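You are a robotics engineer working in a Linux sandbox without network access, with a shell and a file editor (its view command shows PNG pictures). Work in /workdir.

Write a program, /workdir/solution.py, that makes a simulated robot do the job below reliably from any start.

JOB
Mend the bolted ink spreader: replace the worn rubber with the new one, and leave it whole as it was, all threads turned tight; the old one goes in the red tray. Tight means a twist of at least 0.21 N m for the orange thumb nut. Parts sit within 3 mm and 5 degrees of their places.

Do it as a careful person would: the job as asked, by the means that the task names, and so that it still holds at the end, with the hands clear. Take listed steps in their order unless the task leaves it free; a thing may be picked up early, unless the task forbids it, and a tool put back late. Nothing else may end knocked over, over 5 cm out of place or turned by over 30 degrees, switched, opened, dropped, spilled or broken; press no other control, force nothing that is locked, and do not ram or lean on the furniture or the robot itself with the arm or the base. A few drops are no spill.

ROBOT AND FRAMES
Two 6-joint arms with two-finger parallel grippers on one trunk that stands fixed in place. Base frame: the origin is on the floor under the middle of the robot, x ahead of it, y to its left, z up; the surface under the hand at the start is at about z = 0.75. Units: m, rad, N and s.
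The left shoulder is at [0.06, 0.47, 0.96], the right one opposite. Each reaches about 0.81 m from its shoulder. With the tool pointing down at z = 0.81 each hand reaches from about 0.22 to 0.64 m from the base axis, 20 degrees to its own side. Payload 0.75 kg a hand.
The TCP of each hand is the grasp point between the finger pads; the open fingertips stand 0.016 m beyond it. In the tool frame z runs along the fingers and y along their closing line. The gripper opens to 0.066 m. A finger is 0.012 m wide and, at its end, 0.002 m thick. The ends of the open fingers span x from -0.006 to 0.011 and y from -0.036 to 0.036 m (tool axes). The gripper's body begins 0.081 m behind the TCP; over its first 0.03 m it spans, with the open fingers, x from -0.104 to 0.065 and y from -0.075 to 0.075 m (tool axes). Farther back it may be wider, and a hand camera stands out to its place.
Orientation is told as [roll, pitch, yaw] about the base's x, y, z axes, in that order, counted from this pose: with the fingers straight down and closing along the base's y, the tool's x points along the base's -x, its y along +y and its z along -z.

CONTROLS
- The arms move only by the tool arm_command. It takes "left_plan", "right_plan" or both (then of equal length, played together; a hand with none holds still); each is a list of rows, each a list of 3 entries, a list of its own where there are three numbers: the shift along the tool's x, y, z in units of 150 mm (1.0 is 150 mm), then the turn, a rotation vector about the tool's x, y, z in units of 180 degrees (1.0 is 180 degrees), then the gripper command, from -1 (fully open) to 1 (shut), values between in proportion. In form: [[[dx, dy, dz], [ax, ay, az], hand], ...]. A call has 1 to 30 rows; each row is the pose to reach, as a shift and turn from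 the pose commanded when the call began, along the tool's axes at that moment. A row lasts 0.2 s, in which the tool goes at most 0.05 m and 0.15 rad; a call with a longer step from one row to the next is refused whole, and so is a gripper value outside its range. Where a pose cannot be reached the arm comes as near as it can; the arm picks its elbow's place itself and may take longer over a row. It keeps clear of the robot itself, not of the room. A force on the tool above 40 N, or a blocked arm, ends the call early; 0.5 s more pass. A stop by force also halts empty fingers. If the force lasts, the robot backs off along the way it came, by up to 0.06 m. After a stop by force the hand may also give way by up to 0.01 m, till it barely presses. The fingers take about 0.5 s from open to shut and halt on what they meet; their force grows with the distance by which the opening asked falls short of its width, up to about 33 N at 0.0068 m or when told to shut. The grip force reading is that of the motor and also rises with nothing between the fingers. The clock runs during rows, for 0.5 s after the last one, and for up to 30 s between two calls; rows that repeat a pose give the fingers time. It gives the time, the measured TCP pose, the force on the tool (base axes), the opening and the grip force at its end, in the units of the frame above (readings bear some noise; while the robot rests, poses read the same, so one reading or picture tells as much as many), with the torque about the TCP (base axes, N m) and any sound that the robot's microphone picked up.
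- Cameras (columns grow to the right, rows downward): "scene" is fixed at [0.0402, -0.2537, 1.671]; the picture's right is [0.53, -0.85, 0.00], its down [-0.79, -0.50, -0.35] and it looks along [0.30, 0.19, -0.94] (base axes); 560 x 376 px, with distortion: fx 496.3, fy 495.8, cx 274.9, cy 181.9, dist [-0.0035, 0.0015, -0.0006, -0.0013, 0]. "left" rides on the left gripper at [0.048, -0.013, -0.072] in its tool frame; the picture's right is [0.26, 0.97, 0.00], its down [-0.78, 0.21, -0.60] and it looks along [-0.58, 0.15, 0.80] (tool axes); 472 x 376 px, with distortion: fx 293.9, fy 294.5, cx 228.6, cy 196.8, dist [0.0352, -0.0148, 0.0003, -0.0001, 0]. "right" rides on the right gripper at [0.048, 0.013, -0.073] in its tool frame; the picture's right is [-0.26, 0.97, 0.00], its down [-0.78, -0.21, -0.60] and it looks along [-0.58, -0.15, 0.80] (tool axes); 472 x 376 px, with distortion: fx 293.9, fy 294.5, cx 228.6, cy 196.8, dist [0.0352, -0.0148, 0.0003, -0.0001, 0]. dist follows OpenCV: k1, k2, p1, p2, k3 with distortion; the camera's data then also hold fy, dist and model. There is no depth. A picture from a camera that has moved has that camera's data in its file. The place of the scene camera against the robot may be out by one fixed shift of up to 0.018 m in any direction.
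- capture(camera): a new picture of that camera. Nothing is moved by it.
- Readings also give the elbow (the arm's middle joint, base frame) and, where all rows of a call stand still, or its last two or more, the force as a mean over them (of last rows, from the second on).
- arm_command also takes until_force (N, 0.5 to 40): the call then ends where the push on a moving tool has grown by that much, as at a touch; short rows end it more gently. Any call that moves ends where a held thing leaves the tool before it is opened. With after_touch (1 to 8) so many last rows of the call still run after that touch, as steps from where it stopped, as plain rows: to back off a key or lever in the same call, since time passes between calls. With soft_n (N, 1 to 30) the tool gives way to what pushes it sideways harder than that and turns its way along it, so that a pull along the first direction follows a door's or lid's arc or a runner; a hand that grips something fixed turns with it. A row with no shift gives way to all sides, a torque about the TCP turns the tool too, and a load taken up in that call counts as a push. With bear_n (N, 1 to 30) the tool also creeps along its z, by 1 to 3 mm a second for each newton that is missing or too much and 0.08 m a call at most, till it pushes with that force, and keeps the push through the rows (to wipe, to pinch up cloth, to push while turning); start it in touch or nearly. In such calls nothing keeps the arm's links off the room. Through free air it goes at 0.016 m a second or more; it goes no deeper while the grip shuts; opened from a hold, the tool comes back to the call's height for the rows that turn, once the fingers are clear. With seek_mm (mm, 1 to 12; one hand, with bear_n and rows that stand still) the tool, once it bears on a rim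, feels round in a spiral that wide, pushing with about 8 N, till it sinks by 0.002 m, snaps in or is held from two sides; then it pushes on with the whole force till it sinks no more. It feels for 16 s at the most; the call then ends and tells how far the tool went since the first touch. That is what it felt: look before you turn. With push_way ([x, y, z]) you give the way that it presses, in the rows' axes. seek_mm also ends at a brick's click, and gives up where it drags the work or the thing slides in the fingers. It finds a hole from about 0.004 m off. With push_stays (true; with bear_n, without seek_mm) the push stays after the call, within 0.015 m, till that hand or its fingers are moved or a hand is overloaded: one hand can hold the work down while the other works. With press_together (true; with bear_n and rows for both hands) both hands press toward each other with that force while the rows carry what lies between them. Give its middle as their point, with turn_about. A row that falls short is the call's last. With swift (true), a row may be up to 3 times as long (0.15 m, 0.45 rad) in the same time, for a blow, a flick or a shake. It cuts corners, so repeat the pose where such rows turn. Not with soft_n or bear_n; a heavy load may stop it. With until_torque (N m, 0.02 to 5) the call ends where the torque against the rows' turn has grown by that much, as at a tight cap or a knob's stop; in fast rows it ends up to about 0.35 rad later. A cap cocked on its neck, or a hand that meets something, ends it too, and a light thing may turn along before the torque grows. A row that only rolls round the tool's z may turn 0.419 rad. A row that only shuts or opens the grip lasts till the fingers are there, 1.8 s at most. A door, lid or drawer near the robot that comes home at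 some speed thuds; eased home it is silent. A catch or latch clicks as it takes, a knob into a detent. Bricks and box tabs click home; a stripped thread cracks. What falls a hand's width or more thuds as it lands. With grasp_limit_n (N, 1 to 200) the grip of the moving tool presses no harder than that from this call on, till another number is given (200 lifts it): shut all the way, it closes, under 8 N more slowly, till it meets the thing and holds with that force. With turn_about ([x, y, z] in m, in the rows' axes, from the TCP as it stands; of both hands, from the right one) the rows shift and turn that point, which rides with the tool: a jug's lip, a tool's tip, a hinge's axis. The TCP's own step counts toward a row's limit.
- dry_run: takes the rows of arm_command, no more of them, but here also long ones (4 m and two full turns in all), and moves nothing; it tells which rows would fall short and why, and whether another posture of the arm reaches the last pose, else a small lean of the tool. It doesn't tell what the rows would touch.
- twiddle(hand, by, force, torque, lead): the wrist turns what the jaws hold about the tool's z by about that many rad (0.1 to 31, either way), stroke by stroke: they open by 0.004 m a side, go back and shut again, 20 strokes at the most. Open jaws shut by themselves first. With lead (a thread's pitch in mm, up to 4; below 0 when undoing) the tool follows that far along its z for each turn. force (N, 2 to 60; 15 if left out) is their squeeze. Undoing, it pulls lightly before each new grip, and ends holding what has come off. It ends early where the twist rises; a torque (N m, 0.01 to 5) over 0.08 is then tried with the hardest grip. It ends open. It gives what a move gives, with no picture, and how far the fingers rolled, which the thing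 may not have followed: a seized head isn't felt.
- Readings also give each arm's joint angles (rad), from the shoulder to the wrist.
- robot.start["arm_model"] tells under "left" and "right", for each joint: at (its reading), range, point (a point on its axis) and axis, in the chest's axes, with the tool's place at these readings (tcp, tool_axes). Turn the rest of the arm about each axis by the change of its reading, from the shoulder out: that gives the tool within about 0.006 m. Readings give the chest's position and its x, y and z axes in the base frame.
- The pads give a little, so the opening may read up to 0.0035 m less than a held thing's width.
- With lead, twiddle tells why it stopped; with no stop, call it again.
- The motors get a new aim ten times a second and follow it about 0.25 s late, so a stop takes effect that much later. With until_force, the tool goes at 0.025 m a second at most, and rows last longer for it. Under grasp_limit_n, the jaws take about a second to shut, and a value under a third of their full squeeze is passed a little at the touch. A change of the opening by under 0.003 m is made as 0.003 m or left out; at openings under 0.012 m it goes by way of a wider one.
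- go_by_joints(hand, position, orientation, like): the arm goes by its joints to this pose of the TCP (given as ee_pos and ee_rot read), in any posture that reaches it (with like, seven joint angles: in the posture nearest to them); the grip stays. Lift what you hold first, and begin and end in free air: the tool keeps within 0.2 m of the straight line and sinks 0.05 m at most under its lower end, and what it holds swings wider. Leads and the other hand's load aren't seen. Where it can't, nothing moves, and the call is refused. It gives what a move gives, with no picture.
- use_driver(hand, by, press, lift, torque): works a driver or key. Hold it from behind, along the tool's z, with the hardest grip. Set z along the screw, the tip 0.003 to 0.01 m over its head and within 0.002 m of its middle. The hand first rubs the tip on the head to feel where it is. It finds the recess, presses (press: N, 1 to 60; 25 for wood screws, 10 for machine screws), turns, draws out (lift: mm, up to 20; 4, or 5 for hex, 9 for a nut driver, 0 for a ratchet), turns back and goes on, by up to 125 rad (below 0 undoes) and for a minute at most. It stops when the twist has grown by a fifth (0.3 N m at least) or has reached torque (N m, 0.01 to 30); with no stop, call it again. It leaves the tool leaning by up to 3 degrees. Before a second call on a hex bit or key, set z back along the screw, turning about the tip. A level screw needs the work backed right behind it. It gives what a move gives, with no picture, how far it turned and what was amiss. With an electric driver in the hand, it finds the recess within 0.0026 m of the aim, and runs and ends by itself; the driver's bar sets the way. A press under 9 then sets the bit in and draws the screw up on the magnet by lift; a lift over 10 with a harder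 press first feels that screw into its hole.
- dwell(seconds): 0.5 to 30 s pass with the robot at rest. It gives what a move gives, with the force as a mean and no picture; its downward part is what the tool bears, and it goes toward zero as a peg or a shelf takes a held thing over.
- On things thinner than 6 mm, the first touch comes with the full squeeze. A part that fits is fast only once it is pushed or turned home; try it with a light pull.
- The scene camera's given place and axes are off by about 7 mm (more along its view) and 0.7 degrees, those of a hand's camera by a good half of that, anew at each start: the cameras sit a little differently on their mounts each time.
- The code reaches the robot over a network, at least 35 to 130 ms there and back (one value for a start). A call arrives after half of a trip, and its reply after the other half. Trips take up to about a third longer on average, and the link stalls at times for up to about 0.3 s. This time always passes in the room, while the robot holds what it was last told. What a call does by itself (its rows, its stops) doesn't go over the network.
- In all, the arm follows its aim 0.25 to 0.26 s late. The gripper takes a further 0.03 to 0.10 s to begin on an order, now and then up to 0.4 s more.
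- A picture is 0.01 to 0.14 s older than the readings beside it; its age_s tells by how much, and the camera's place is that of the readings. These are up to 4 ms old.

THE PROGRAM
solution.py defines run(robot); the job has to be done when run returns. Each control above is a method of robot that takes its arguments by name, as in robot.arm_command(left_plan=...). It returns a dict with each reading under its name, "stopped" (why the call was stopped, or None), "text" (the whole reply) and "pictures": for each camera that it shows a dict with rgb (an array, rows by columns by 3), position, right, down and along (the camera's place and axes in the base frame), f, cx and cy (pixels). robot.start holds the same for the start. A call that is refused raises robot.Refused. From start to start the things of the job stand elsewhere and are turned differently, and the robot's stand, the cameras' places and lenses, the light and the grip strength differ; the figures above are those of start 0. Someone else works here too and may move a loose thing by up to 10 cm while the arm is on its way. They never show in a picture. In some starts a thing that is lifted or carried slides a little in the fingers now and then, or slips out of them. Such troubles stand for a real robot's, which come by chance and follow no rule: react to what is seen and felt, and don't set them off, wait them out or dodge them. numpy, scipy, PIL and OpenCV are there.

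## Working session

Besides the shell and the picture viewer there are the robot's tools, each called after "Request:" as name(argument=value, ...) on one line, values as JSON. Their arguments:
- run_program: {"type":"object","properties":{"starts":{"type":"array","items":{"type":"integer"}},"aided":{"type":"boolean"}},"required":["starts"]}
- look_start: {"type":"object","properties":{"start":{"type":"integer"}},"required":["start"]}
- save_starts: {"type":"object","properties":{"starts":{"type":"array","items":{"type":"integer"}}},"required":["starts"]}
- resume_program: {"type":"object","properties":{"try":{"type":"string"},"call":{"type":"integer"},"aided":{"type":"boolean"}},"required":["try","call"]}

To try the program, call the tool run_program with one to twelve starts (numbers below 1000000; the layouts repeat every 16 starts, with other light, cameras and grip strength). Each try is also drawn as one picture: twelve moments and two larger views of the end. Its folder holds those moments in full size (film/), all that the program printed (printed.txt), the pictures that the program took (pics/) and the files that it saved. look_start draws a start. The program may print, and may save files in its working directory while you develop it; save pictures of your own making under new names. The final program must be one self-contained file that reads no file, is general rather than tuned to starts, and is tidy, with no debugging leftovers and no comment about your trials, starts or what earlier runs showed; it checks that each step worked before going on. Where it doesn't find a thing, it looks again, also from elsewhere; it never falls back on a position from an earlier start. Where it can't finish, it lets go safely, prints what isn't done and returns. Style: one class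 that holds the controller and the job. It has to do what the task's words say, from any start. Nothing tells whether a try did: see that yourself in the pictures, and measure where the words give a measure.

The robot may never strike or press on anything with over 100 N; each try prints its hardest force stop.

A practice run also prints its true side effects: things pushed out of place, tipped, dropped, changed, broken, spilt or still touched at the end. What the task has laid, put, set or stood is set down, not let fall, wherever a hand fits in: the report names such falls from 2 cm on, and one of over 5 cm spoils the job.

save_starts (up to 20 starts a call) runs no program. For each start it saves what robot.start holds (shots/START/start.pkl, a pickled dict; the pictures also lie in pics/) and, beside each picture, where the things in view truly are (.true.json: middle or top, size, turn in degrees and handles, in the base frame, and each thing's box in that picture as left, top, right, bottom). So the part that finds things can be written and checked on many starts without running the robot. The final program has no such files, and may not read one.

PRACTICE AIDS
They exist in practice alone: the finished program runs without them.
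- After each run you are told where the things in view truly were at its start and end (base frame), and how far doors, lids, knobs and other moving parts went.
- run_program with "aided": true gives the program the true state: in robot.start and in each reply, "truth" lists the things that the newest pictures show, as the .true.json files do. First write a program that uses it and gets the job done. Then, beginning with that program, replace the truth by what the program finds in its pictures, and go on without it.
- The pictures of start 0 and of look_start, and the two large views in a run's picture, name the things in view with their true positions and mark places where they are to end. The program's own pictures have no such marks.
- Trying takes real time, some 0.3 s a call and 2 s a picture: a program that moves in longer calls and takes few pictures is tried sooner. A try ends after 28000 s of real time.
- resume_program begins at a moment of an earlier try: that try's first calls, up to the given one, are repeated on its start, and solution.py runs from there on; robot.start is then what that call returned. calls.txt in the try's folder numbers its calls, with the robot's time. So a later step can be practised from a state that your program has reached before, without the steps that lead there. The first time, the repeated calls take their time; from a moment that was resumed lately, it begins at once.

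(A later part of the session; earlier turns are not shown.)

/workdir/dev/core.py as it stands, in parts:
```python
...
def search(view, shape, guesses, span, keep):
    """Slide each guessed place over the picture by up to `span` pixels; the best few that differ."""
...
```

View /workdir/v/end033.png

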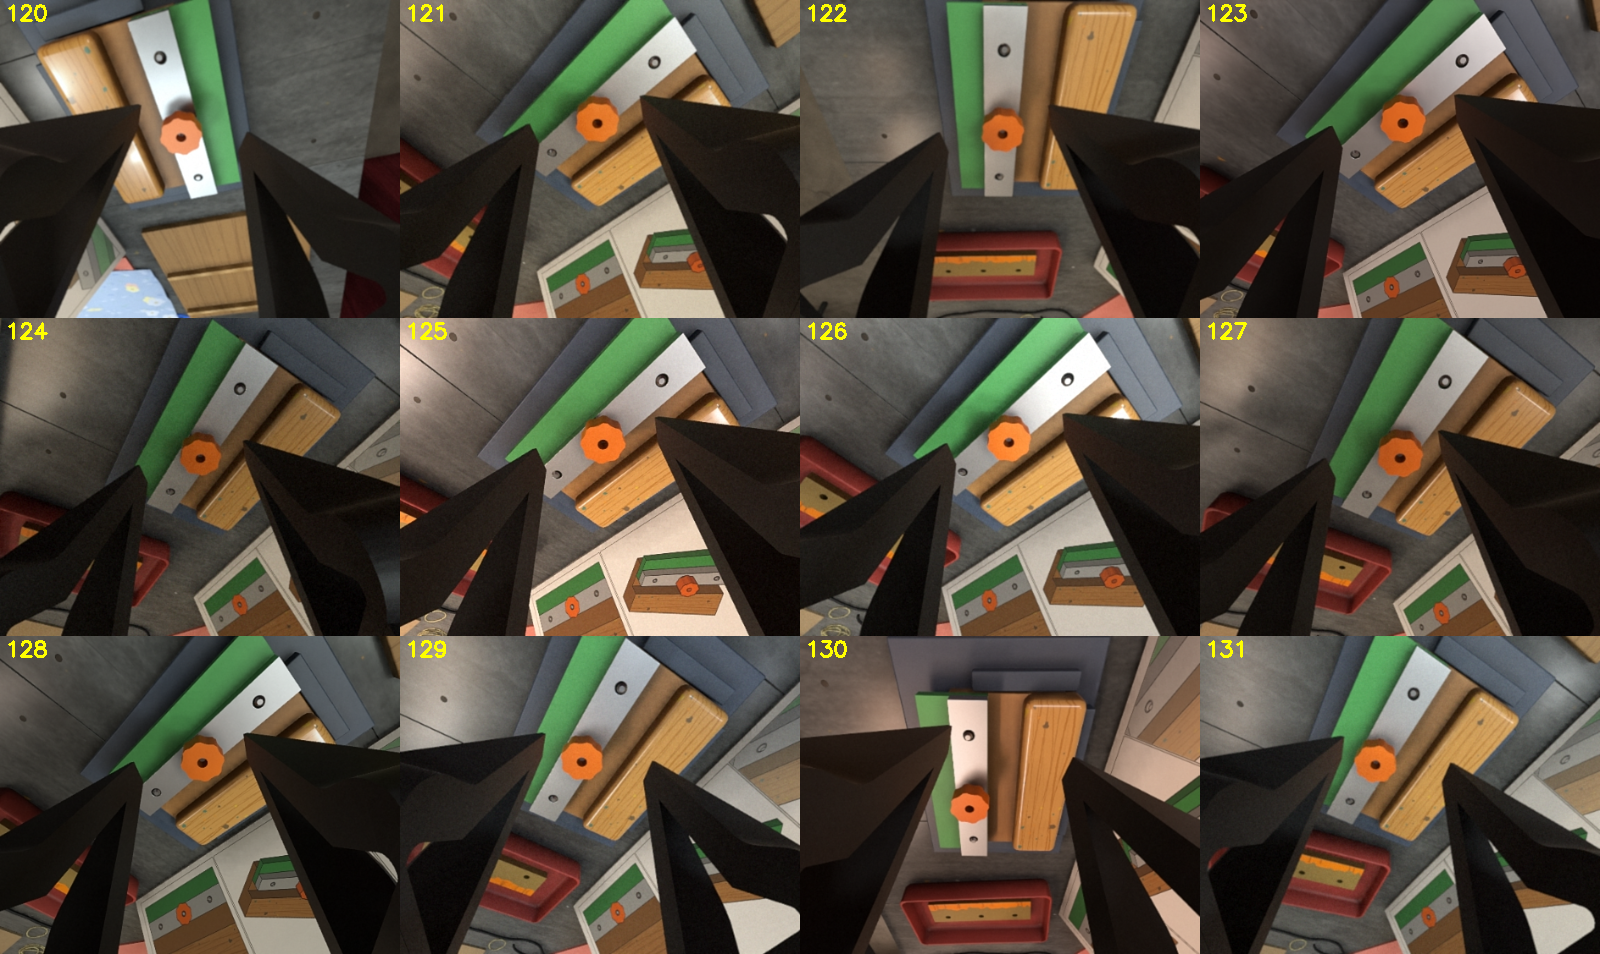

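```bash
cd /workdir; cat dev/d0_log.py; cat dev/e20.py; cat dev/e25.py; cat dev/build.py; cat dev/sh.py; for s in 124 131; do echo == $s; grep -n capture runs/033_start$s/calls.txt | tr '\n' ';' | cut -c1-1500; ls runs/033_start$s/pics | grep png | tr '\n' ' '; done
```

```text
import pickle, base64, zlib, traceback, time
np.set_printoptions(precision=2, suppress=True, linewidth=170)
_fit_near = fit_near
FITS = []
def fit_near(view, shape, frame, doubt):
    f = _fit_near(view, shape, frame, doubt)
    if len(FITS) < 4000: FITS.append((getattr(view, 'n', 0), shape, frame, doubt, f and (f.frame, f.match, f.share, f.tint)))
    return f
class Dev(SpreaderRepair):
    def __init__(self, robot, state=None):
        self.log = []; self.out = open('dev.txt', 'w'); self.n = 0
        super().__init__(robot)
        if state is not None:
            self.__dict__.update(pickle.loads(zlib.decompress(base64.b64decode(state))))
            self.robot = robot; self.readings.update(robot.start)
    def say(self, *a):
        print('[%d %.0fs]' % (self.n, self.readings['clock']), *a, file=self.out, flush=True)
    def note(self, e):
        self.say('TROUBLE', e); print(self.n, str(e)[:150])
    def call(self, control, **k):
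        r = super().call(control, **k); self.n += 1
        rr = {a: b for a, b in r.items() if a != 'pictures'}
        if control == 'capture':
            rr['picture'] = {**r['pictures'][k['camera']]}; rr['picture']['rgb'] = np.array(rr['picture']['rgb'], np.uint8)
        self.log.append((self.n, control, k, rr))
        extra = ' / '.join(l for l in r['text'].split('\n') if l and not l.startswith(('left_', 'right_', 'chest', 'clock')))
        if r.get('stopped') or control not in ('arm_command', 'capture') or any(x in k for x in ('bear_n', 'until_torque')) or 'sound' in extra.lower() or 'heard' in extra.lower():
            self.say(control, {a: b for a, b in k.items() if 'plan' not in a}, 'STOP:', r.get('stopped'), '|', extra)
        return r
    def view_of(self, arm, picture):
        v = super().view_of(arm, picture); v.n = self.n
        if self.log:
            self.log[-1][3]['state'] = dict(camera=v.camera, joints=v.joints, mount=arm.mount, offsets=arm.offsets, width=self.width(arm), covered=np.packbits(v.covered), side=arm.side, base=arm.base)
        return v
    def look(self, arm):
        v = super().look(arm)
        if arm.held:
            self.log[-1][3]['state']['covered2'] = np.packbits(v.covered)
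            f = v.held
            self.say('  held', arm.held.name, f and '%.2f %.2f' % (f.match, f.share), arm.hold[:3, 3] * 1000, 'up', arm.hold[:3, 2] * 57.3, self.versus(arm.held.name, self.tool(arm) @ arm.hold))
        return v
    NAMES = {'spreader': ('spreader handle', (31, 0, 33.3)), 'red tray': ('red tray', (0, 0, 14)), 'thumb nut': ('orange thumb nut', (0, 0, 8)), 'clamp bar': ('clamp bar', (0, 0, 5)), 'worn rubber': ('worn rubber', (0, 0, 4.5)), 'new rubber': ('new rubber', (0, 0, 4.5))}
    def versus(self, name, frame):
        T = {t['name']: t for t in self.readings.get('truth') or [] if 'centre' in t}
        if 'spreader jig' in T: self.S0 = np.array(T['spreader jig']['centre']) - (.02, 0, .012)
        n, c = self.NAMES[name]
        if n not in T or not hasattr(self, 'S0'): return ''
        return 'err %s tilt %s' % ((carry(frame, np.array(c) * MM) - (np.array(T[n]['centre']) - self.S0)) * 1000, T[n]['tilt'])
    def sight(self, thing, view, doubt, around=None):
        f = super().sight(thing, view, doubt, around)
        self.say('  sight', thing.name, *(['%.2f %.2f %.2f' % (f.match, f.share, f.tint), f.frame[:3, 3] * 1000, np.degrees(turn_vector(f.frame[:3, :3])), self.versus(thing.name, f.frame)] if f else ['NONE']))
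        return f
    def show(self, arm, tag, target=None):
        T = self.tool(arm)
        e = base_gap(target, T) * 1000 if target is not None else T[:3, 3] * 1000
        self.say(tag, arm.side[0], e, 'q6 %.2f' % self.wrist(arm), 'F', self.reading(arm, 'contact_force'), 'M', self.reading(arm, 'torque'), 'w %.1f' % (self.width(arm) * 1000), self.reading(arm, 'grip_force'))
    def move(self, arm, target, stride=.03):
        super().move(arm, target, stride); self.show(arm, 'move %s' % (target[:3, 3] * 1000).round(), target)
    def settle(self, arm, target, *a, **k):
        n = self.n; super().settle(arm, target, *a, **k); self.show(arm, 'settle x%d' % (self.n - n), target)
    def creep(self, arm, target, *a, **k):
        self.trace = []; r = super().creep(arm, target, *a, **k)
        self.say('   trace', ' '.join('(%.1f %.1f %.1f)' % tuple(((t - target)[:3, 3] * 1000)) for t in self.trace)); self.trace = None
        self.show(arm, 'creep %s %s' % ((target[:3, 3] * 1000).round(), r), target); return r
    def follow(self, arm, path):
        super().follow(arm, path)
        if getattr(self, 'trace', None) is not None: self.trace.append(self.tool(arm))
    def roll(self, arm, angle, *a, **k):
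        r = super().roll(arm, angle, *a, **k); self.show(arm, 'roll %.2f %s' % (angle, r)); return r
    def shut(self, arm, force=200):
        super().shut(arm, force); self.show(arm, 'shut')
    def persist(self, step):
        r = super().persist(step); self.k = getattr(self, 'k', 0) + 1
        self.mark('s%02d' % self.k); self.save(); return r
    def steps(self):
        return super().steps()[getattr(self, 'k', 0):]
    def plan(self, part, goal):
        r = super().plan(part, goal)
        self.say('PLAN', part.name, '->', goal.base.name, r and (r[0].side, r[1][:3, 3] * 1000, r[1][:3, 2], r[1][:3, 0]))
        return r
    def take_bearings(self, arm):
        super().take_bearings(arm); self.say('BEARINGS', arm.side, 'offsets', arm.offsets * 1000, 'fingers %.2f' % arm.fingers.match, 'S', inverse(arm.base)[:3, 3] * 1000, '%.1f' % np.degrees(heading(arm.base)))
    def mark(self, name):
        d = {a: b for a, b in self.__dict__.items() if a not in ('log', 'out', 'robot')}
        d['readings'] = {a: b for a, b in self.readings.items() if a not in ('pictures', 'truth', 'text')}
        views = {s: a.view for s, a in self.arms.items()}
        for a in self.arms.values(): a.view = a.view and SimpleNamespace(**{k: getattr(a.view, k) for k in ('focal', 'middle', 'dist', 'size', 'covered')})
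        open('state_%s_%d.txt' % (name, self.n), 'wb').write(base64.b64encode(zlib.compress(pickle.dumps(d))))
        for s, a in self.arms.items(): a.view = views[s]
        self.say('MARK', name)
    def save(self):
        pickle.dump(self.log, open('log.pkl', 'wb')); pickle.dump(FITS, open('fits.pkl', 'wb'))
def run(robot):
    x = Dev(robot, STATE); t = time.time()
    try: experiment(x)
    except Exception: x.say(traceback.format_exc()); print(traceback.format_exc()[-400:])
    finally: x.save(); print('calls', x.n, 'clock', x.readings['clock'], 'real %.0f' % (time.time() - t))
def experiment(x):
    x.mend()
def experiment(x):
    fresh = SpreaderRepair(x.robot)
    for name in ('spreader', 'tray', 'nut', 'bar', 'worn', 'new', 'handle'):
        getattr(x, name).solids = getattr(fresh, name).solids
    part = x.nut if x.k == 9 else x.bar
    x.working = x.arms['right']; part.sure = False
    if part is x.nut: part.frame = shift(.03, .06, .01); x.spreader.shape = spreader_shape(2)
    x.recover(x.working)
    x.mend()
import sys,glob,os
os.chdir('/workdir/dev')
parts=['p1_geo.py','p2_vis.py','p3_shapes.py','p5_things.py','p4_kin.py']+sorted(glob.glob('c[0-9]*.py'))
s=''.join(open(p).read() for p in parts)
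open('core.py','w').write(s)
if len(sys.argv)>1:
    if sys.argv[1]=='final': s+=open('z_run.py').read()
    else:
        s+=open('d0_log.py').read()+open(sys.argv[1]).read()
        s+='\nSTATE = %r\n'%(open(glob.glob('/workdir/runs/'+sys.argv[2])[0]).read() if len(sys.argv)>2 else None)
    open('/workdir/solution.py','w').write(s); compile(s,'s','exec')
import sys,glob
from PIL import Image, ImageDraw
run=sys.argv[1]; ims=[]
for n in sys.argv[2:]:
    p=glob.glob(f'/workdir/runs/{run}/pics/{int(n):03d}_*.png')[0]
    im=Image.open(p).convert('RGB').resize((378,301)); ImageDraw.Draw(im).text((4,4),p.split("/")[-1],fill=(255,255,0)); ims.append(im)
W,H=ims[0].size; c=min(4,len(ims))
sh=Image.new('RGB',(W*c,H*((len(ims)+c-1)//c)))
for i,im in enumerate(ims): sh.paste(im,((i%c)*W,(i//c)*H))
sh.save('/workdir/v/a.png')
== 124
3:3 36.5 s capture;5:5 42.6 s capture;7:7 47.0 s capture;9:9 52.0 s capture;12:12 60.7 s capture;14:14 66.3 s capture;17:17 76.6 s capture;20:20 80.3 s capture;58:58 165.6 s capture;61:61 169.9 s capture;68:68 180.9 s capture;70:70 183.5 s capture;73:73 195.3 s capture;82:82 207.9 s capture;91:91 220.0 s capture;93:93 222.3 s capture;100:100 233.1 s capture;102:102 235.7 s capture;104:104 238.4 s capture;108:108 252.3 s capture;111:111 259.7 s capture;113:113 266.0 s capture;117:117 271.2 s capture;129:129 287.7 s capture;133:133 301.8 s capture;140:140 313.2 s capture;142:142 315.8 s capture;145:145 323.3 s capture;148:148 330.4 s capture;151:151 337.2 s capture;156:156 343.9 s capture;159:159 348.7 s capture;161:161 353.2 s capture;189:189 393.6 s capture;192:192 402.6 s capture;194:194 405.2 s capture;199:199 412.3 s capture;202:202 417.2 s capture;204:204 419.3 s capture;224:224 448.2 s capture;226:226 450.9 s capture;228:228 453.5 s capture;232:232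 459.1 s capture;237:237 465.9 s capture;239:239 470.7 s capture;241:241 472.9 s capture;250:250 485.6 s capture;253:253 491.1 s capture;255:255 493.4 s capture;266:266 509.3 s capture;269:269 512.2 s capture;311:311 621.5 s capture;332:332 645.0 s capture;334:334 648.3 s capture;
000_left.png 000_right.png 000_scene.png 004_left.png 007_left.png 009_left.png 012_left.png 016_right.png 019_right.png 023_right.png 027_right.png 076_right.png 079_right.png 088_right.png 090_right.png 094_right.png 104_right.png 114_right.png 116_right.png 124_right.png 126_right.png 129_right.png 134_left.png 137_right.png 140_right.png 144_right.png 157_right.png 162_right.png 169_right.png 171_right.png 175_left.png 178_right.png 182_left.png 187_left.png 190_left.png 193_left.png 223_left.png 226_right.png 228_right.png 233_right.png 237_right.png 239_right.png 260_right.png 262_right.png 264_right.png 268_right.png 274_right.png 276_right.png 278_right.png 287_right.png 291_right.png 293_right.png 304_right.png 307_right.png 353_right.png 374_right.png 376_right.png == 131
3:3 19.8 s capture;5:5 24.8 s capture;7:7 28.9 s capture;10:10 37.4 s capture;12:12 42.5 s capture;15:15 52.6 s capture;18:18 56.3 s capture;54:54 134.0 s capture;57:57 138.2 s capture;63:63 147.7 s capture;65:65 153.9 s capture;67:67 156.3 s capture;76:76 167.9 s capture;85:85 179.3 s capture;87:87 181.4 s capture;94:94 191.8 s capture;96:96 196.3 s capture;99:99 204.8 s capture;101:101 208.4 s capture;105:105 217.1 s capture;117:117 232.7 s capture;119:119 236.7 s capture;125:125 246.3 s capture;127:127 249.1 s capture;131:131 262.3 s capture;133:133 266.0 s capture;135:135 270.0 s capture;144:144 281.7 s capture;147:147 286.0 s capture;149:149 290.0 s capture;169:169 317.6 s capture;171:171 320.2 s capture;173:173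 322.5 s capture;179:179 330.6 s capture;182:182 335.0 s capture;184:184 337.1 s capture;200:200 359.4 s capture;202:202 364.8 s capture;204:204 369.9 s capture;209:209 376.4 s capture;214:214 383.9 s capture;216:216 389.6 s capture;221:221 395.8 s capture;224:224 401.1 s capture;226:226 403.3 s capture;242:242 424.8 s capture;245:245 427.4 s capture;285:285 520.0 s capture;303:303 539.3 s capture;305:305 541.6 s capture;
000_left.png 000_right.png 000_scene.png 004_right.png 007_right.png 009_right.png 013_left.png 016_left.png 020_left.png 024_left.png 071_left.png 075_left.png 082_left.png 085_left.png 087_left.png 097_left.png 107_left.png 110_left.png 118_left.png 120_left.png 124_right.png 126_right.png 131_right.png 144_right.png 146_right.png 153_right.png 155_right.png 160_left.png 162_left.png 164_left.png 174_left.png 177_left.png 180_left.png 201_left.png 203_left.png 206_left.png 212_left.png 215_left.png 217_left.png 235_left.png 237_left.png 239_left.png 244_left.png 250_left.png 252_left.png 257_left.png 261_left.png 263_left.png 280_left.png 283_left.png 326_left.png 345_left.png 347_left.png 
```

```bash
cd /workdir; python3 dev/sh.py 033_start131 237 239 244 250 252 257 261 263 280 283 326 345
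```

```text
(no output)
```

View /workdir/v/a.png

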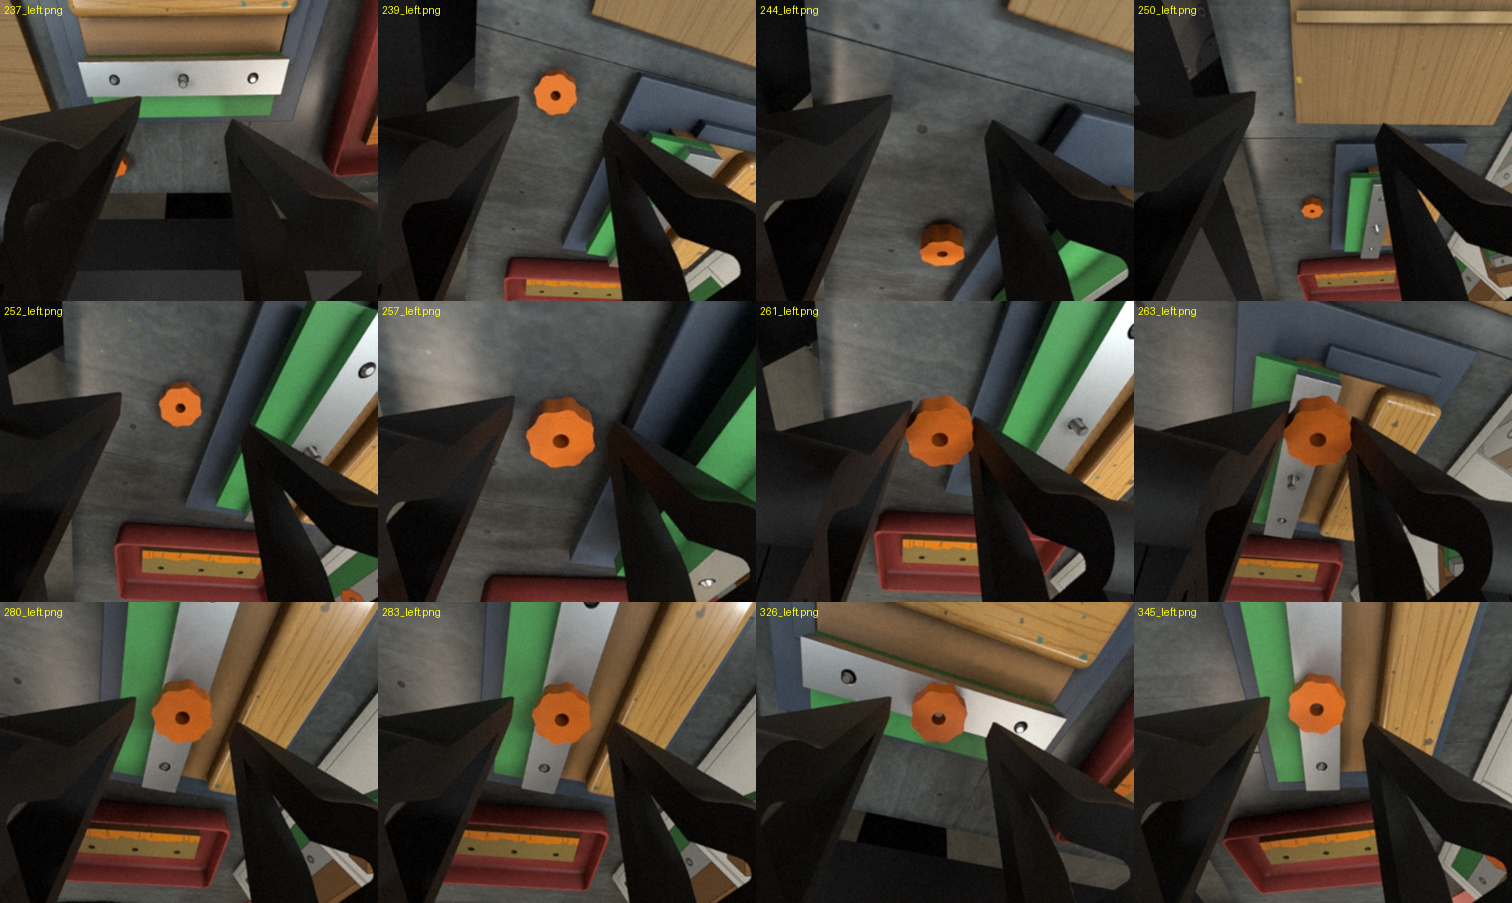

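```bash
cd /workdir; python3 - <<'E'
import glob, cv2, numpy as np
for s in (121,122,129):
    fs=[f for f in sorted(glob.glob(f'runs/033_start{s}/pics/*.png'))][9:]
    ims=[]
    for f in fs:
        im=cv2.resize(cv2.imread(f),(177,141),interpolation=cv2.INTER_AREA); cv2.putText(im,f.split('/')[-1][:5],(3,12),0,0.45,(0,255,255),1); ims.append(im)
    while len(ims)%10: ims.append(ims[0]*0)
    cv2.imwrite(f'v/all{s}.png',np.vstack([np.hstack(ims[i:i+10]) for i in range(0,len(ims),10)]))
E
```

```text
(no output)
```

View /workdir/v/all121.png

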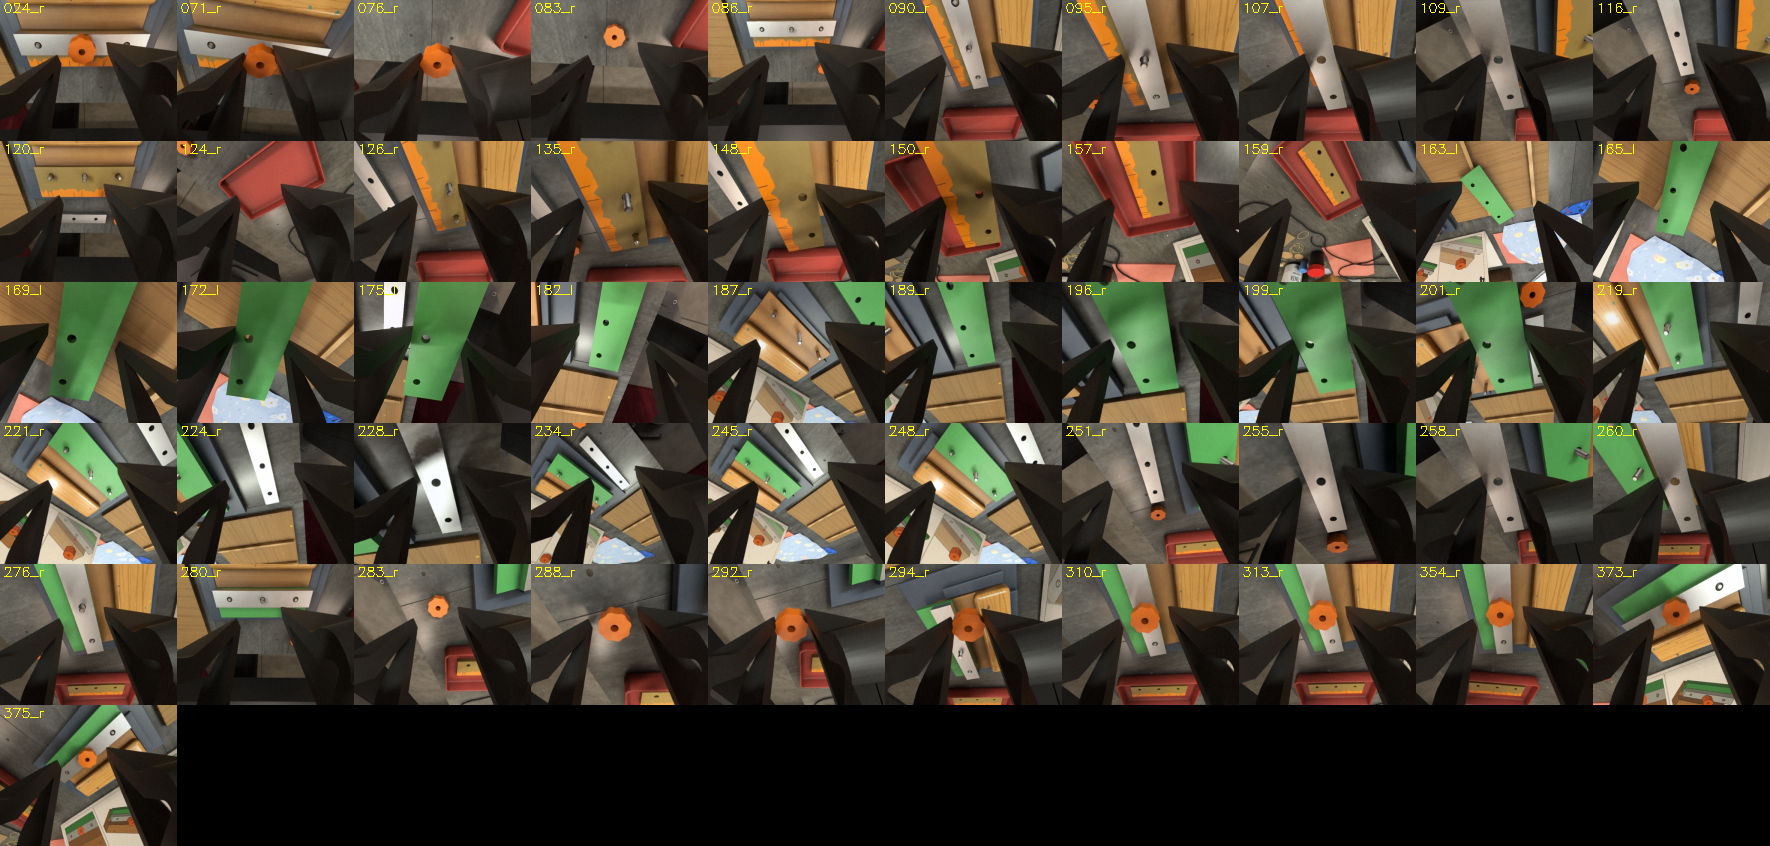

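View /workdir/v/all122.png

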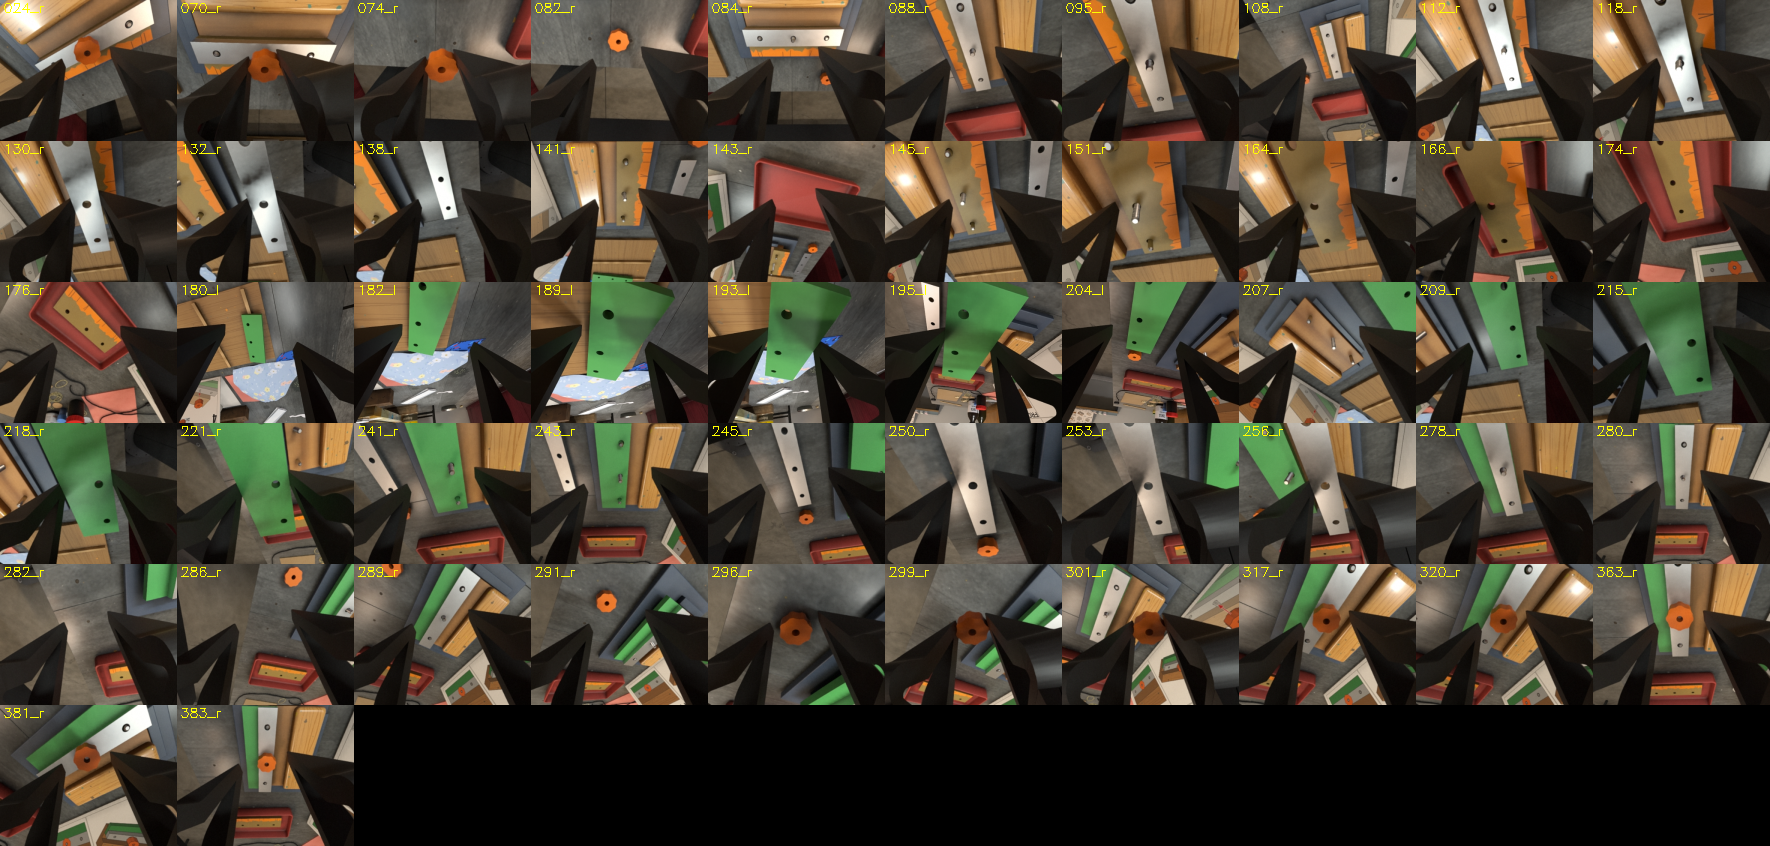

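View /workdir/v/all129.png

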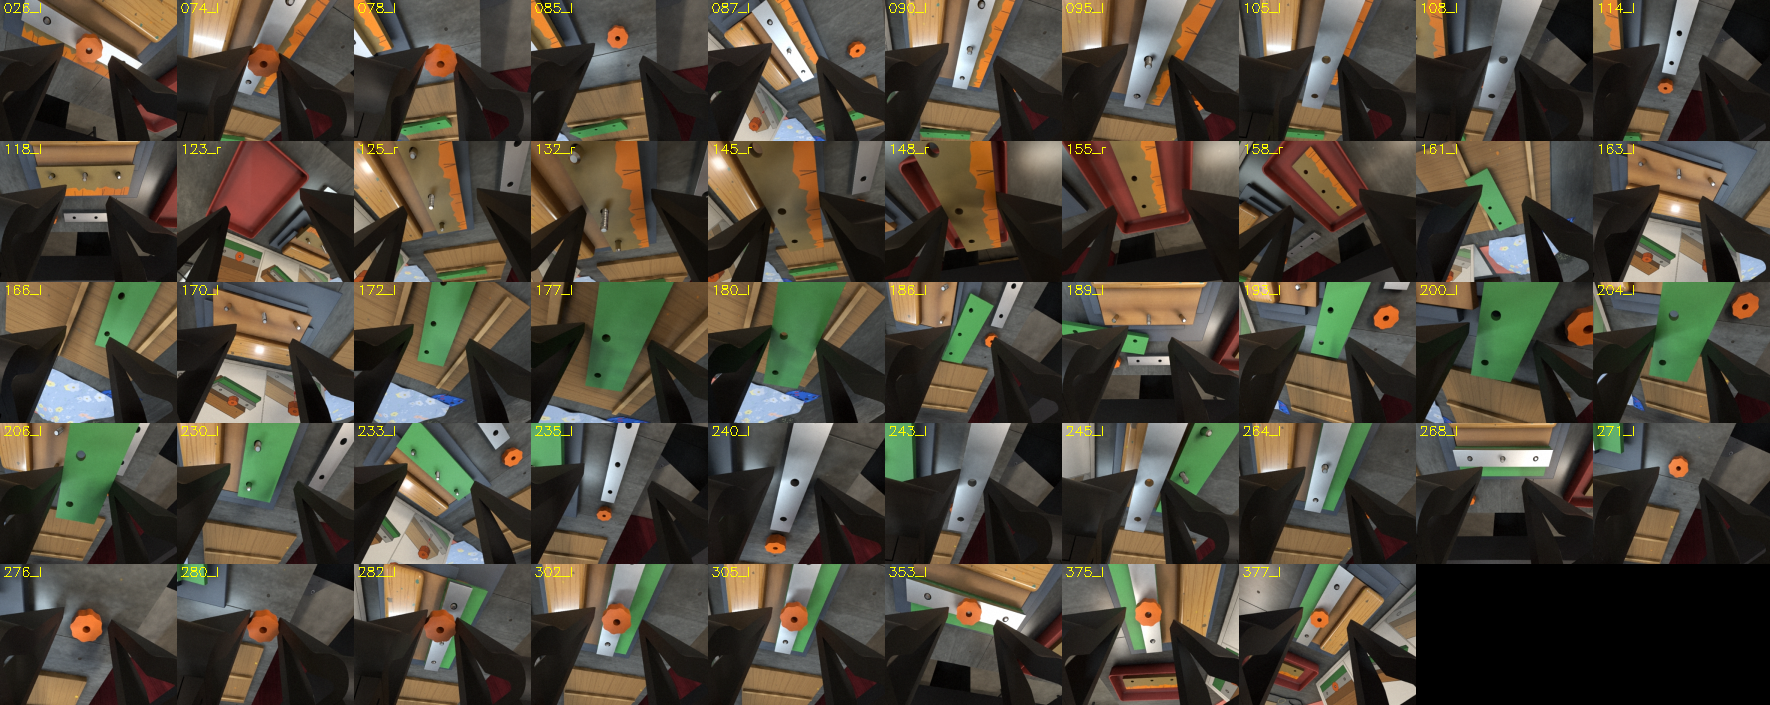

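```bash
cd /workdir; cat dev/e22.py; python3 - <<'E'
import glob,re
for f in sorted(glob.glob('runs/*/dev.txt')):
    L=open(f).read().split('\n'); last=''
    out=[]
    for l in L:
        m=re.search(r'PLAN (\S+ \S+)',l)
        if m: last=m.group(1)
        m=re.search(r'held (\S+ \S+)',l)
        if m and 'thing' not in m.group(1): last=m.group(1)
        if 'TROUBLE' in l and 'left the tool' in l: out.append(last)
        if 'DROP' in l: out.append('inj:'+last)
    if out: print(f.split('/')[1], out)
E
```

```text
# practice only: let parts fall out of the fingers in mid-carry, to exercise the recovery
CHANCE = 0.7
def experiment(x):
    rng = np.random.default_rng(int(abs(x.robot.start['left_ee_pos'][0] * 1e4) + abs(x.robot.start['right_ee_pos'][1] * 1e7)) + 1)
    done, plain, state = set(), x.command, dict(key=None, wait=0)
    def command(arm, steps, **o):
        far = max(length(s[:3]) for s in steps)
        if arm.held and not o and far > 0.025 and len(steps) > 4:
            key = (arm.held.name, getattr(x, 'k', 0))
            if key != state['key']:
                state.update(key=key, wait=int(rng.integers(0, 3)) if rng.random() < CHANCE else 99)
            if key not in done and state['wait'] <= 0:
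                done.add(key)
                k = int(rng.integers(1, len(steps) - 2)); wide = float(np.clip(1 - 2 * (x.width(arm) + 0.008) / 0.066, -1, 1))
                seq = list(steps[:k + 2]) + [steps[min(k + 2, len(steps) - 1)]] * 4
                rows = [[(s[:3] / 0.15).tolist(), (s[3:] / np.pi).tolist(), arm.grip if i < k else wide] for i, s in enumerate(seq)]
                x.call('arm_command', **{arm.side + '_plan': rows})
                plain(arm, [np.zeros(6)] * 4)
                x.call('capture', camera='scene')
                T = [t for t in x.readings.get('truth') or [] if t['name'].endswith(arm.held.name)]
                info = T and ((np.array(T[0]['centre']) - x.S0) * 1000, T[0]['tilt'])
                x.say('DROP', key, 'tool', x.tool(arm)[:3, 3] * 1000, 'w %.1f' % (x.width(arm) * 1000), 'lies', info)
                raise Trouble('dropped %s %s' % (key[0], info))
            state['wait'] -= 1
        return plain(arm, steps, **o)
    x.command = command
    mark = x.mark
    def marked(name):
        keep = {k: x.__dict__.pop(k) for k in ('command', 'mark')}
        mark(name); x.__dict__.update(keep)
    x.mark = marked
    x.mend()
016_start30 ['clamp bar']
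021_start39 ['new rubber']
024_start32 ['inj:clamp bar', 'inj:worn rubber', 'inj:new rubber', 'inj:clamp bar']
024_start33 ['inj:thumb nut', 'inj:worn rubber', 'inj:clamp bar']
024_start35 ['inj:worn rubber', 'inj:new rubber', 'inj:clamp bar', 'inj:thumb nut']
024_start36 ['inj:clamp bar', 'inj:worn rubber', 'inj:new rubber', 'new rubber', 'inj:clamp bar', 'inj:thumb nut']
024_start37 ['inj:thumb nut', 'inj:worn rubber', 'inj:clamp bar']
024_start40 ['inj:worn rubber', 'inj:new rubber', 'inj:clamp bar', 'inj:thumb nut']
024_start41 ['inj:new rubber', 'inj:clamp bar']
024_start42 ['inj:thumb nut', 'inj:clamp bar', 'clamp bar', 'clamp bar', 'clamp bar', 'inj:clamp bar']
024_start43 ['inj:worn rubber', 'inj:new rubber', 'new rubber', 'inj:thumb nut']
024_start44 ['inj:worn rubber', 'inj:new rubber', 'inj:clamp bar']
028_start42 ['clamp bar']
029_start112 ['inj:worn rubber', 'inj:new rubber', 'inj:clamp bar', 'inj:thumb nut']
029_start113 ['inj:clamp bar', 'inj:worn rubber', 'inj:new rubber', 'inj:clamp bar']
029_start114 ['inj:thumb nut', 'inj:worn rubber', 'inj:clamp bar']
029_start115 ['inj:thumb nut', 'inj:worn rubber', 'inj:new rubber', 'inj:clamp bar', 'inj:thumb nut']
029_start116 ['inj:clamp bar', 'inj:worn rubber', 'inj:clamp bar']
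029_start117 ['inj:thumb nut', 'inj:worn rubber', 'inj:new rubber', 'inj:clamp bar', 'inj:thumb nut']
029_start118 ['inj:thumb nut', 'inj:new rubber']
029_start119 ['inj:worn rubber', 'inj:new rubber', 'inj:clamp bar', 'inj:thumb nut']
```

```bash
cd /workdir; grep -h "DROP ('thumb" runs/*/dev.txt | cut -c1-200; grep -n "wrist's friction\|TIGHT" dev/c*.py; grep -h "roll 0.0[37]" runs/029_start112/dev.txt | cut -c1-170 | tail -14;  grep -h "roll -5.5\|roll 5.5" runs/029_start112/dev.txt | cut -c1-190 | tail -16
```

```text
[65 156s] DROP ('thumb nut', 2) tool [-99.23  76.13  32.49] w 0.0 lies (array([-100.,   75.,    8.]), 0)
[261 448s] DROP ('thumb nut', 9) tool [-105.64   74.63   51.64] w 0.0 lies (array([-105.,   76.,    8.]), 0)
[359 694s] DROP ('thumb nut', 9) tool [  4.71 -47.75 111.04] w 0.0 lies (array([-74., -67.,   8.]), 0)
[64 152s] DROP ('thumb nut', 2) tool [-101.6   -74.4    90.61] w 0.0 lies (array([-98., -72.,   8.]), 0)
[297 513s] DROP ('thumb nut', 9) tool [-98.45  75.26  90.7 ] w 0.0 lies (array([-64.,  74.,   8.]), 180)
[57 137s] DROP ('thumb nut', 2) tool [-78.18 -59.13  89.34] w 0.0 lies (array([-145.,   -6.,    8.]), 0)
[269 514s] DROP ('thumb nut', 9) tool [ 32.07 -40.04 117.7 ] w 0.0 lies (array([ 20., -41.,  38.]), 90)
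[274 476s] DROP ('thumb nut', 9) tool [-100.19  -74.71   59.45] w 0.0 lies (array([-101.,  -78.,    8.]), 0)
[68 170s] DROP ('thumb nut', 2) tool [-97.68  75.53  89.74] w 0.0 lies (array([-66.,  51.,   8.]), 0)
[66 151s] DROP ('thumb nut', 2) tool [-99.46  74.18  31.79] w 0.0 lies (array([-103.,   78.,    8.]), 0)
[319 577s] DROP ('thumb nut', 9) tool [ 3.98 61.68 86.89] w 0.0 lies (array([-85.,  73.,   8.]), 0)
[66 151s] DROP ('thumb nut', 2) tool [-100.19  -74.8    29.51] w 25.3 lies (array([-100.,  -76.,    8.]), 0)
[557 1536s] DROP ('thumb nut', 9) tool [31.71 61.62 82.39] w 1.0 lies (array([24., 52., 44.]), 24)
[60 154s] DROP ('thumb nut', 2) tool [-101.95   73.9    87.08] w 0.0 lies (array([-89.,  65.,   8.]), 0)
[410 712s] DROP ('thumb nut', 9) tool [-99.57  76.82  60.33] w 0.0 lies (array([-103.,   82.,    8.]), 0)
dev/c1_arm.py:17:SNUG, TIGHT = 0.1, 0.4                                        # torque readings, N m; they include the wrist's friction
dev/c4_job.py:76:            self.roll(arm, 0.07 if twists[-1] < 0.75 * TIGHT else 0.035)
dev/c4_job.py:78:            if np.mean(twists[-2:]) > TIGHT:
dev/core.py:645:SNUG, TIGHT = 0.1, 0.4                                        # torque readings, N m; they include the wrist's friction
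dev/core.py:1320:            self.roll(arm, 0.07 if twists[-1] < 0.75 * TIGHT else 0.035)
dev/core.py:1322:            if np.mean(twists[-2:]) > TIGHT:
[380 672s] roll 0.07 None r [ 0.05  0.36 64.66] q6 0.56 F [-1.  -0.6  0.6] M [-0.02  0.01  0.15] w 26.7 33.3
[381 673s] roll 0.07 None r [ 0.06  0.39 64.37] q6 0.62 F [1.4 1.9 0.3] M [-0.18  0.12  0.2 ] w 26.7 32.5
[382 674s] roll 0.07 None r [ 0.04  0.31 64.61] q6 0.69 F [1.8 2.5 0.1] M [-0.17  0.14  0.23] w 26.7 33.2
[383 674s] roll 0.07 None r [ 0.28  0.54 64.6 ] q6 0.76 F [1.7 1.9 0.1] M [-0.16  0.12  0.26] w 26.7 32.7
[384 675s] roll 0.07 None r [ 0.17  0.55 64.56] q6 0.82 F [ 1.9  1.  -0.8] M [-0.17  0.15  0.32] w 26.7 33.2
[389 679s] roll 0.07 None r [ 0.21  0.62 64.46] q6 1.02 F [2.7 2.9 0. ] M [-0.28  0.14  0.33] w 26.7 33.1
[396 684s] roll 0.07 None r [-0.07  1.14 64.26] q6 1.33 F [1.1 0.9 0.6] M [-0.04 -0.02  0.13] w 25.7 32.9
[397 685s] roll 0.07 None r [-0.67  1.3  64.17] q6 1.40 F [1.1 1.2 0.9] M [-0.03  0.02  0.16] w 25.1 33.3
[398 686s] roll 0.07 None r [-0.16  0.93 64.21] q6 1.45 F [ 0.9 -0.2 -0.1] M [-0.04  0.1   0.3 ] w 25.1 33.0
[399 687s] roll 0.07 None r [ 0.12  0.73 64.25] q6 1.50 F [ 1.  -0.7 -0.4] M [0.   0.06 0.48] w 24.8 32.7
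[54 132s] roll -5.50 None r [-1.01 -0.09 67.28] q6 -2.76 F [-0.5 -1.2  1.4] M [ 0.01 -0.09 -0.02] w 25.7 12.7
[56 137s] roll 5.52 None r [-0.36  0.3  67.61] q6 2.74 F [-0.4  0.2  0.1] M [-0.04 -0.02  0.04] w 39.7 0.1
[58 142s] roll -5.50 None r [ 1.03  0.33 68.39] q6 -2.75 F [1.4 2.1 2.2] M [-0.13  0.01  0.03] w 25.4 12.0
[335 569s] roll 5.50 None r [ 0.28  1.86 68.72] q6 2.75 F [0.7 0.8 0.9] M [0.08 0.06 0.01] w 25.4 14.8
[337 574s] roll -5.50 None r [ 1.4   2.23 69.36] q6 -2.74 F [ 0.   0.4 -0.1] M [-0.03  0.02 -0.01] w 40.2 0.0
[341 582s] roll 5.50 None r [ 0.09  1.9  67.83] q6 2.74 F [-1.3 -0.3  0.9] M [ 0.14 -0.13  0.07] w 25.4 12.2
[343 586s] roll -5.50 None r [ 0.56  1.09 68.26] q6 -2.74 F [ 1.4 -0.6 -0.3] M [-0.03 -0.01  0.03] w 40.2 0.2
[345 592s] roll 5.50 None r [ 0.12  1.54 68.09] q6 2.75 F [3.1 3.  0. ] M [-0.08  0.06  0.02] w 25.4 13.0
[347 597s] roll -5.51 None r [ 0.05  1.53 68.18] q6 -2.74 F [-0.5 -0.2  0.6] M [-0.04  0.    0.03] w 40.2 0.0
[350 604s] roll 5.50 None r [ 0.1   1.9  67.33] q6 2.74 F [ 0.4 -0.2 -2.9] M [ 0.22 -0.1   0.01] w 25.4 12.6
[352 608s] roll -5.50 None r [ 1.09  1.68 67.39] q6 -2.75 F [1.6 2.9 0.6] M [-0.06  0.1   0.  ] w 40.2 0.0
[358 620s] roll 5.50 None r [-0.53  1.6  64.91] q6 2.75 F [ 0.6  0.3 -0.9] M [0.04 0.03 0.01] w 25.4 12.6
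[360 625s] roll -5.51 None r [ 0.02  0.92 65.46] q6 -2.74 F [0.2 0.8 0.3] M [ 0.03  0.04 -0.05] w 40.2 0.0
[362 637s] roll 5.50 None r [ 0.1   1.44 65.7 ] q6 2.74 F [-1.3 -1.5  0.6] M [0.03 0.06 0.01] w 25.4 13.1
[364 641s] roll -5.50 None r [ 0.61  2.   65.98] q6 -2.74 F [ 0.   1.1 -0.9] M [-0.04  0.    0.03] w 40.2 0.0
[368 656s] roll 5.50 stopped in row 28 (right hand): the torque grew by the amount asked; the commanded pose is now the measured one r [-0.67  1.54 64.49] q6 2.53 F [-2.4 -1.3  0.3] M [ 0.21
```

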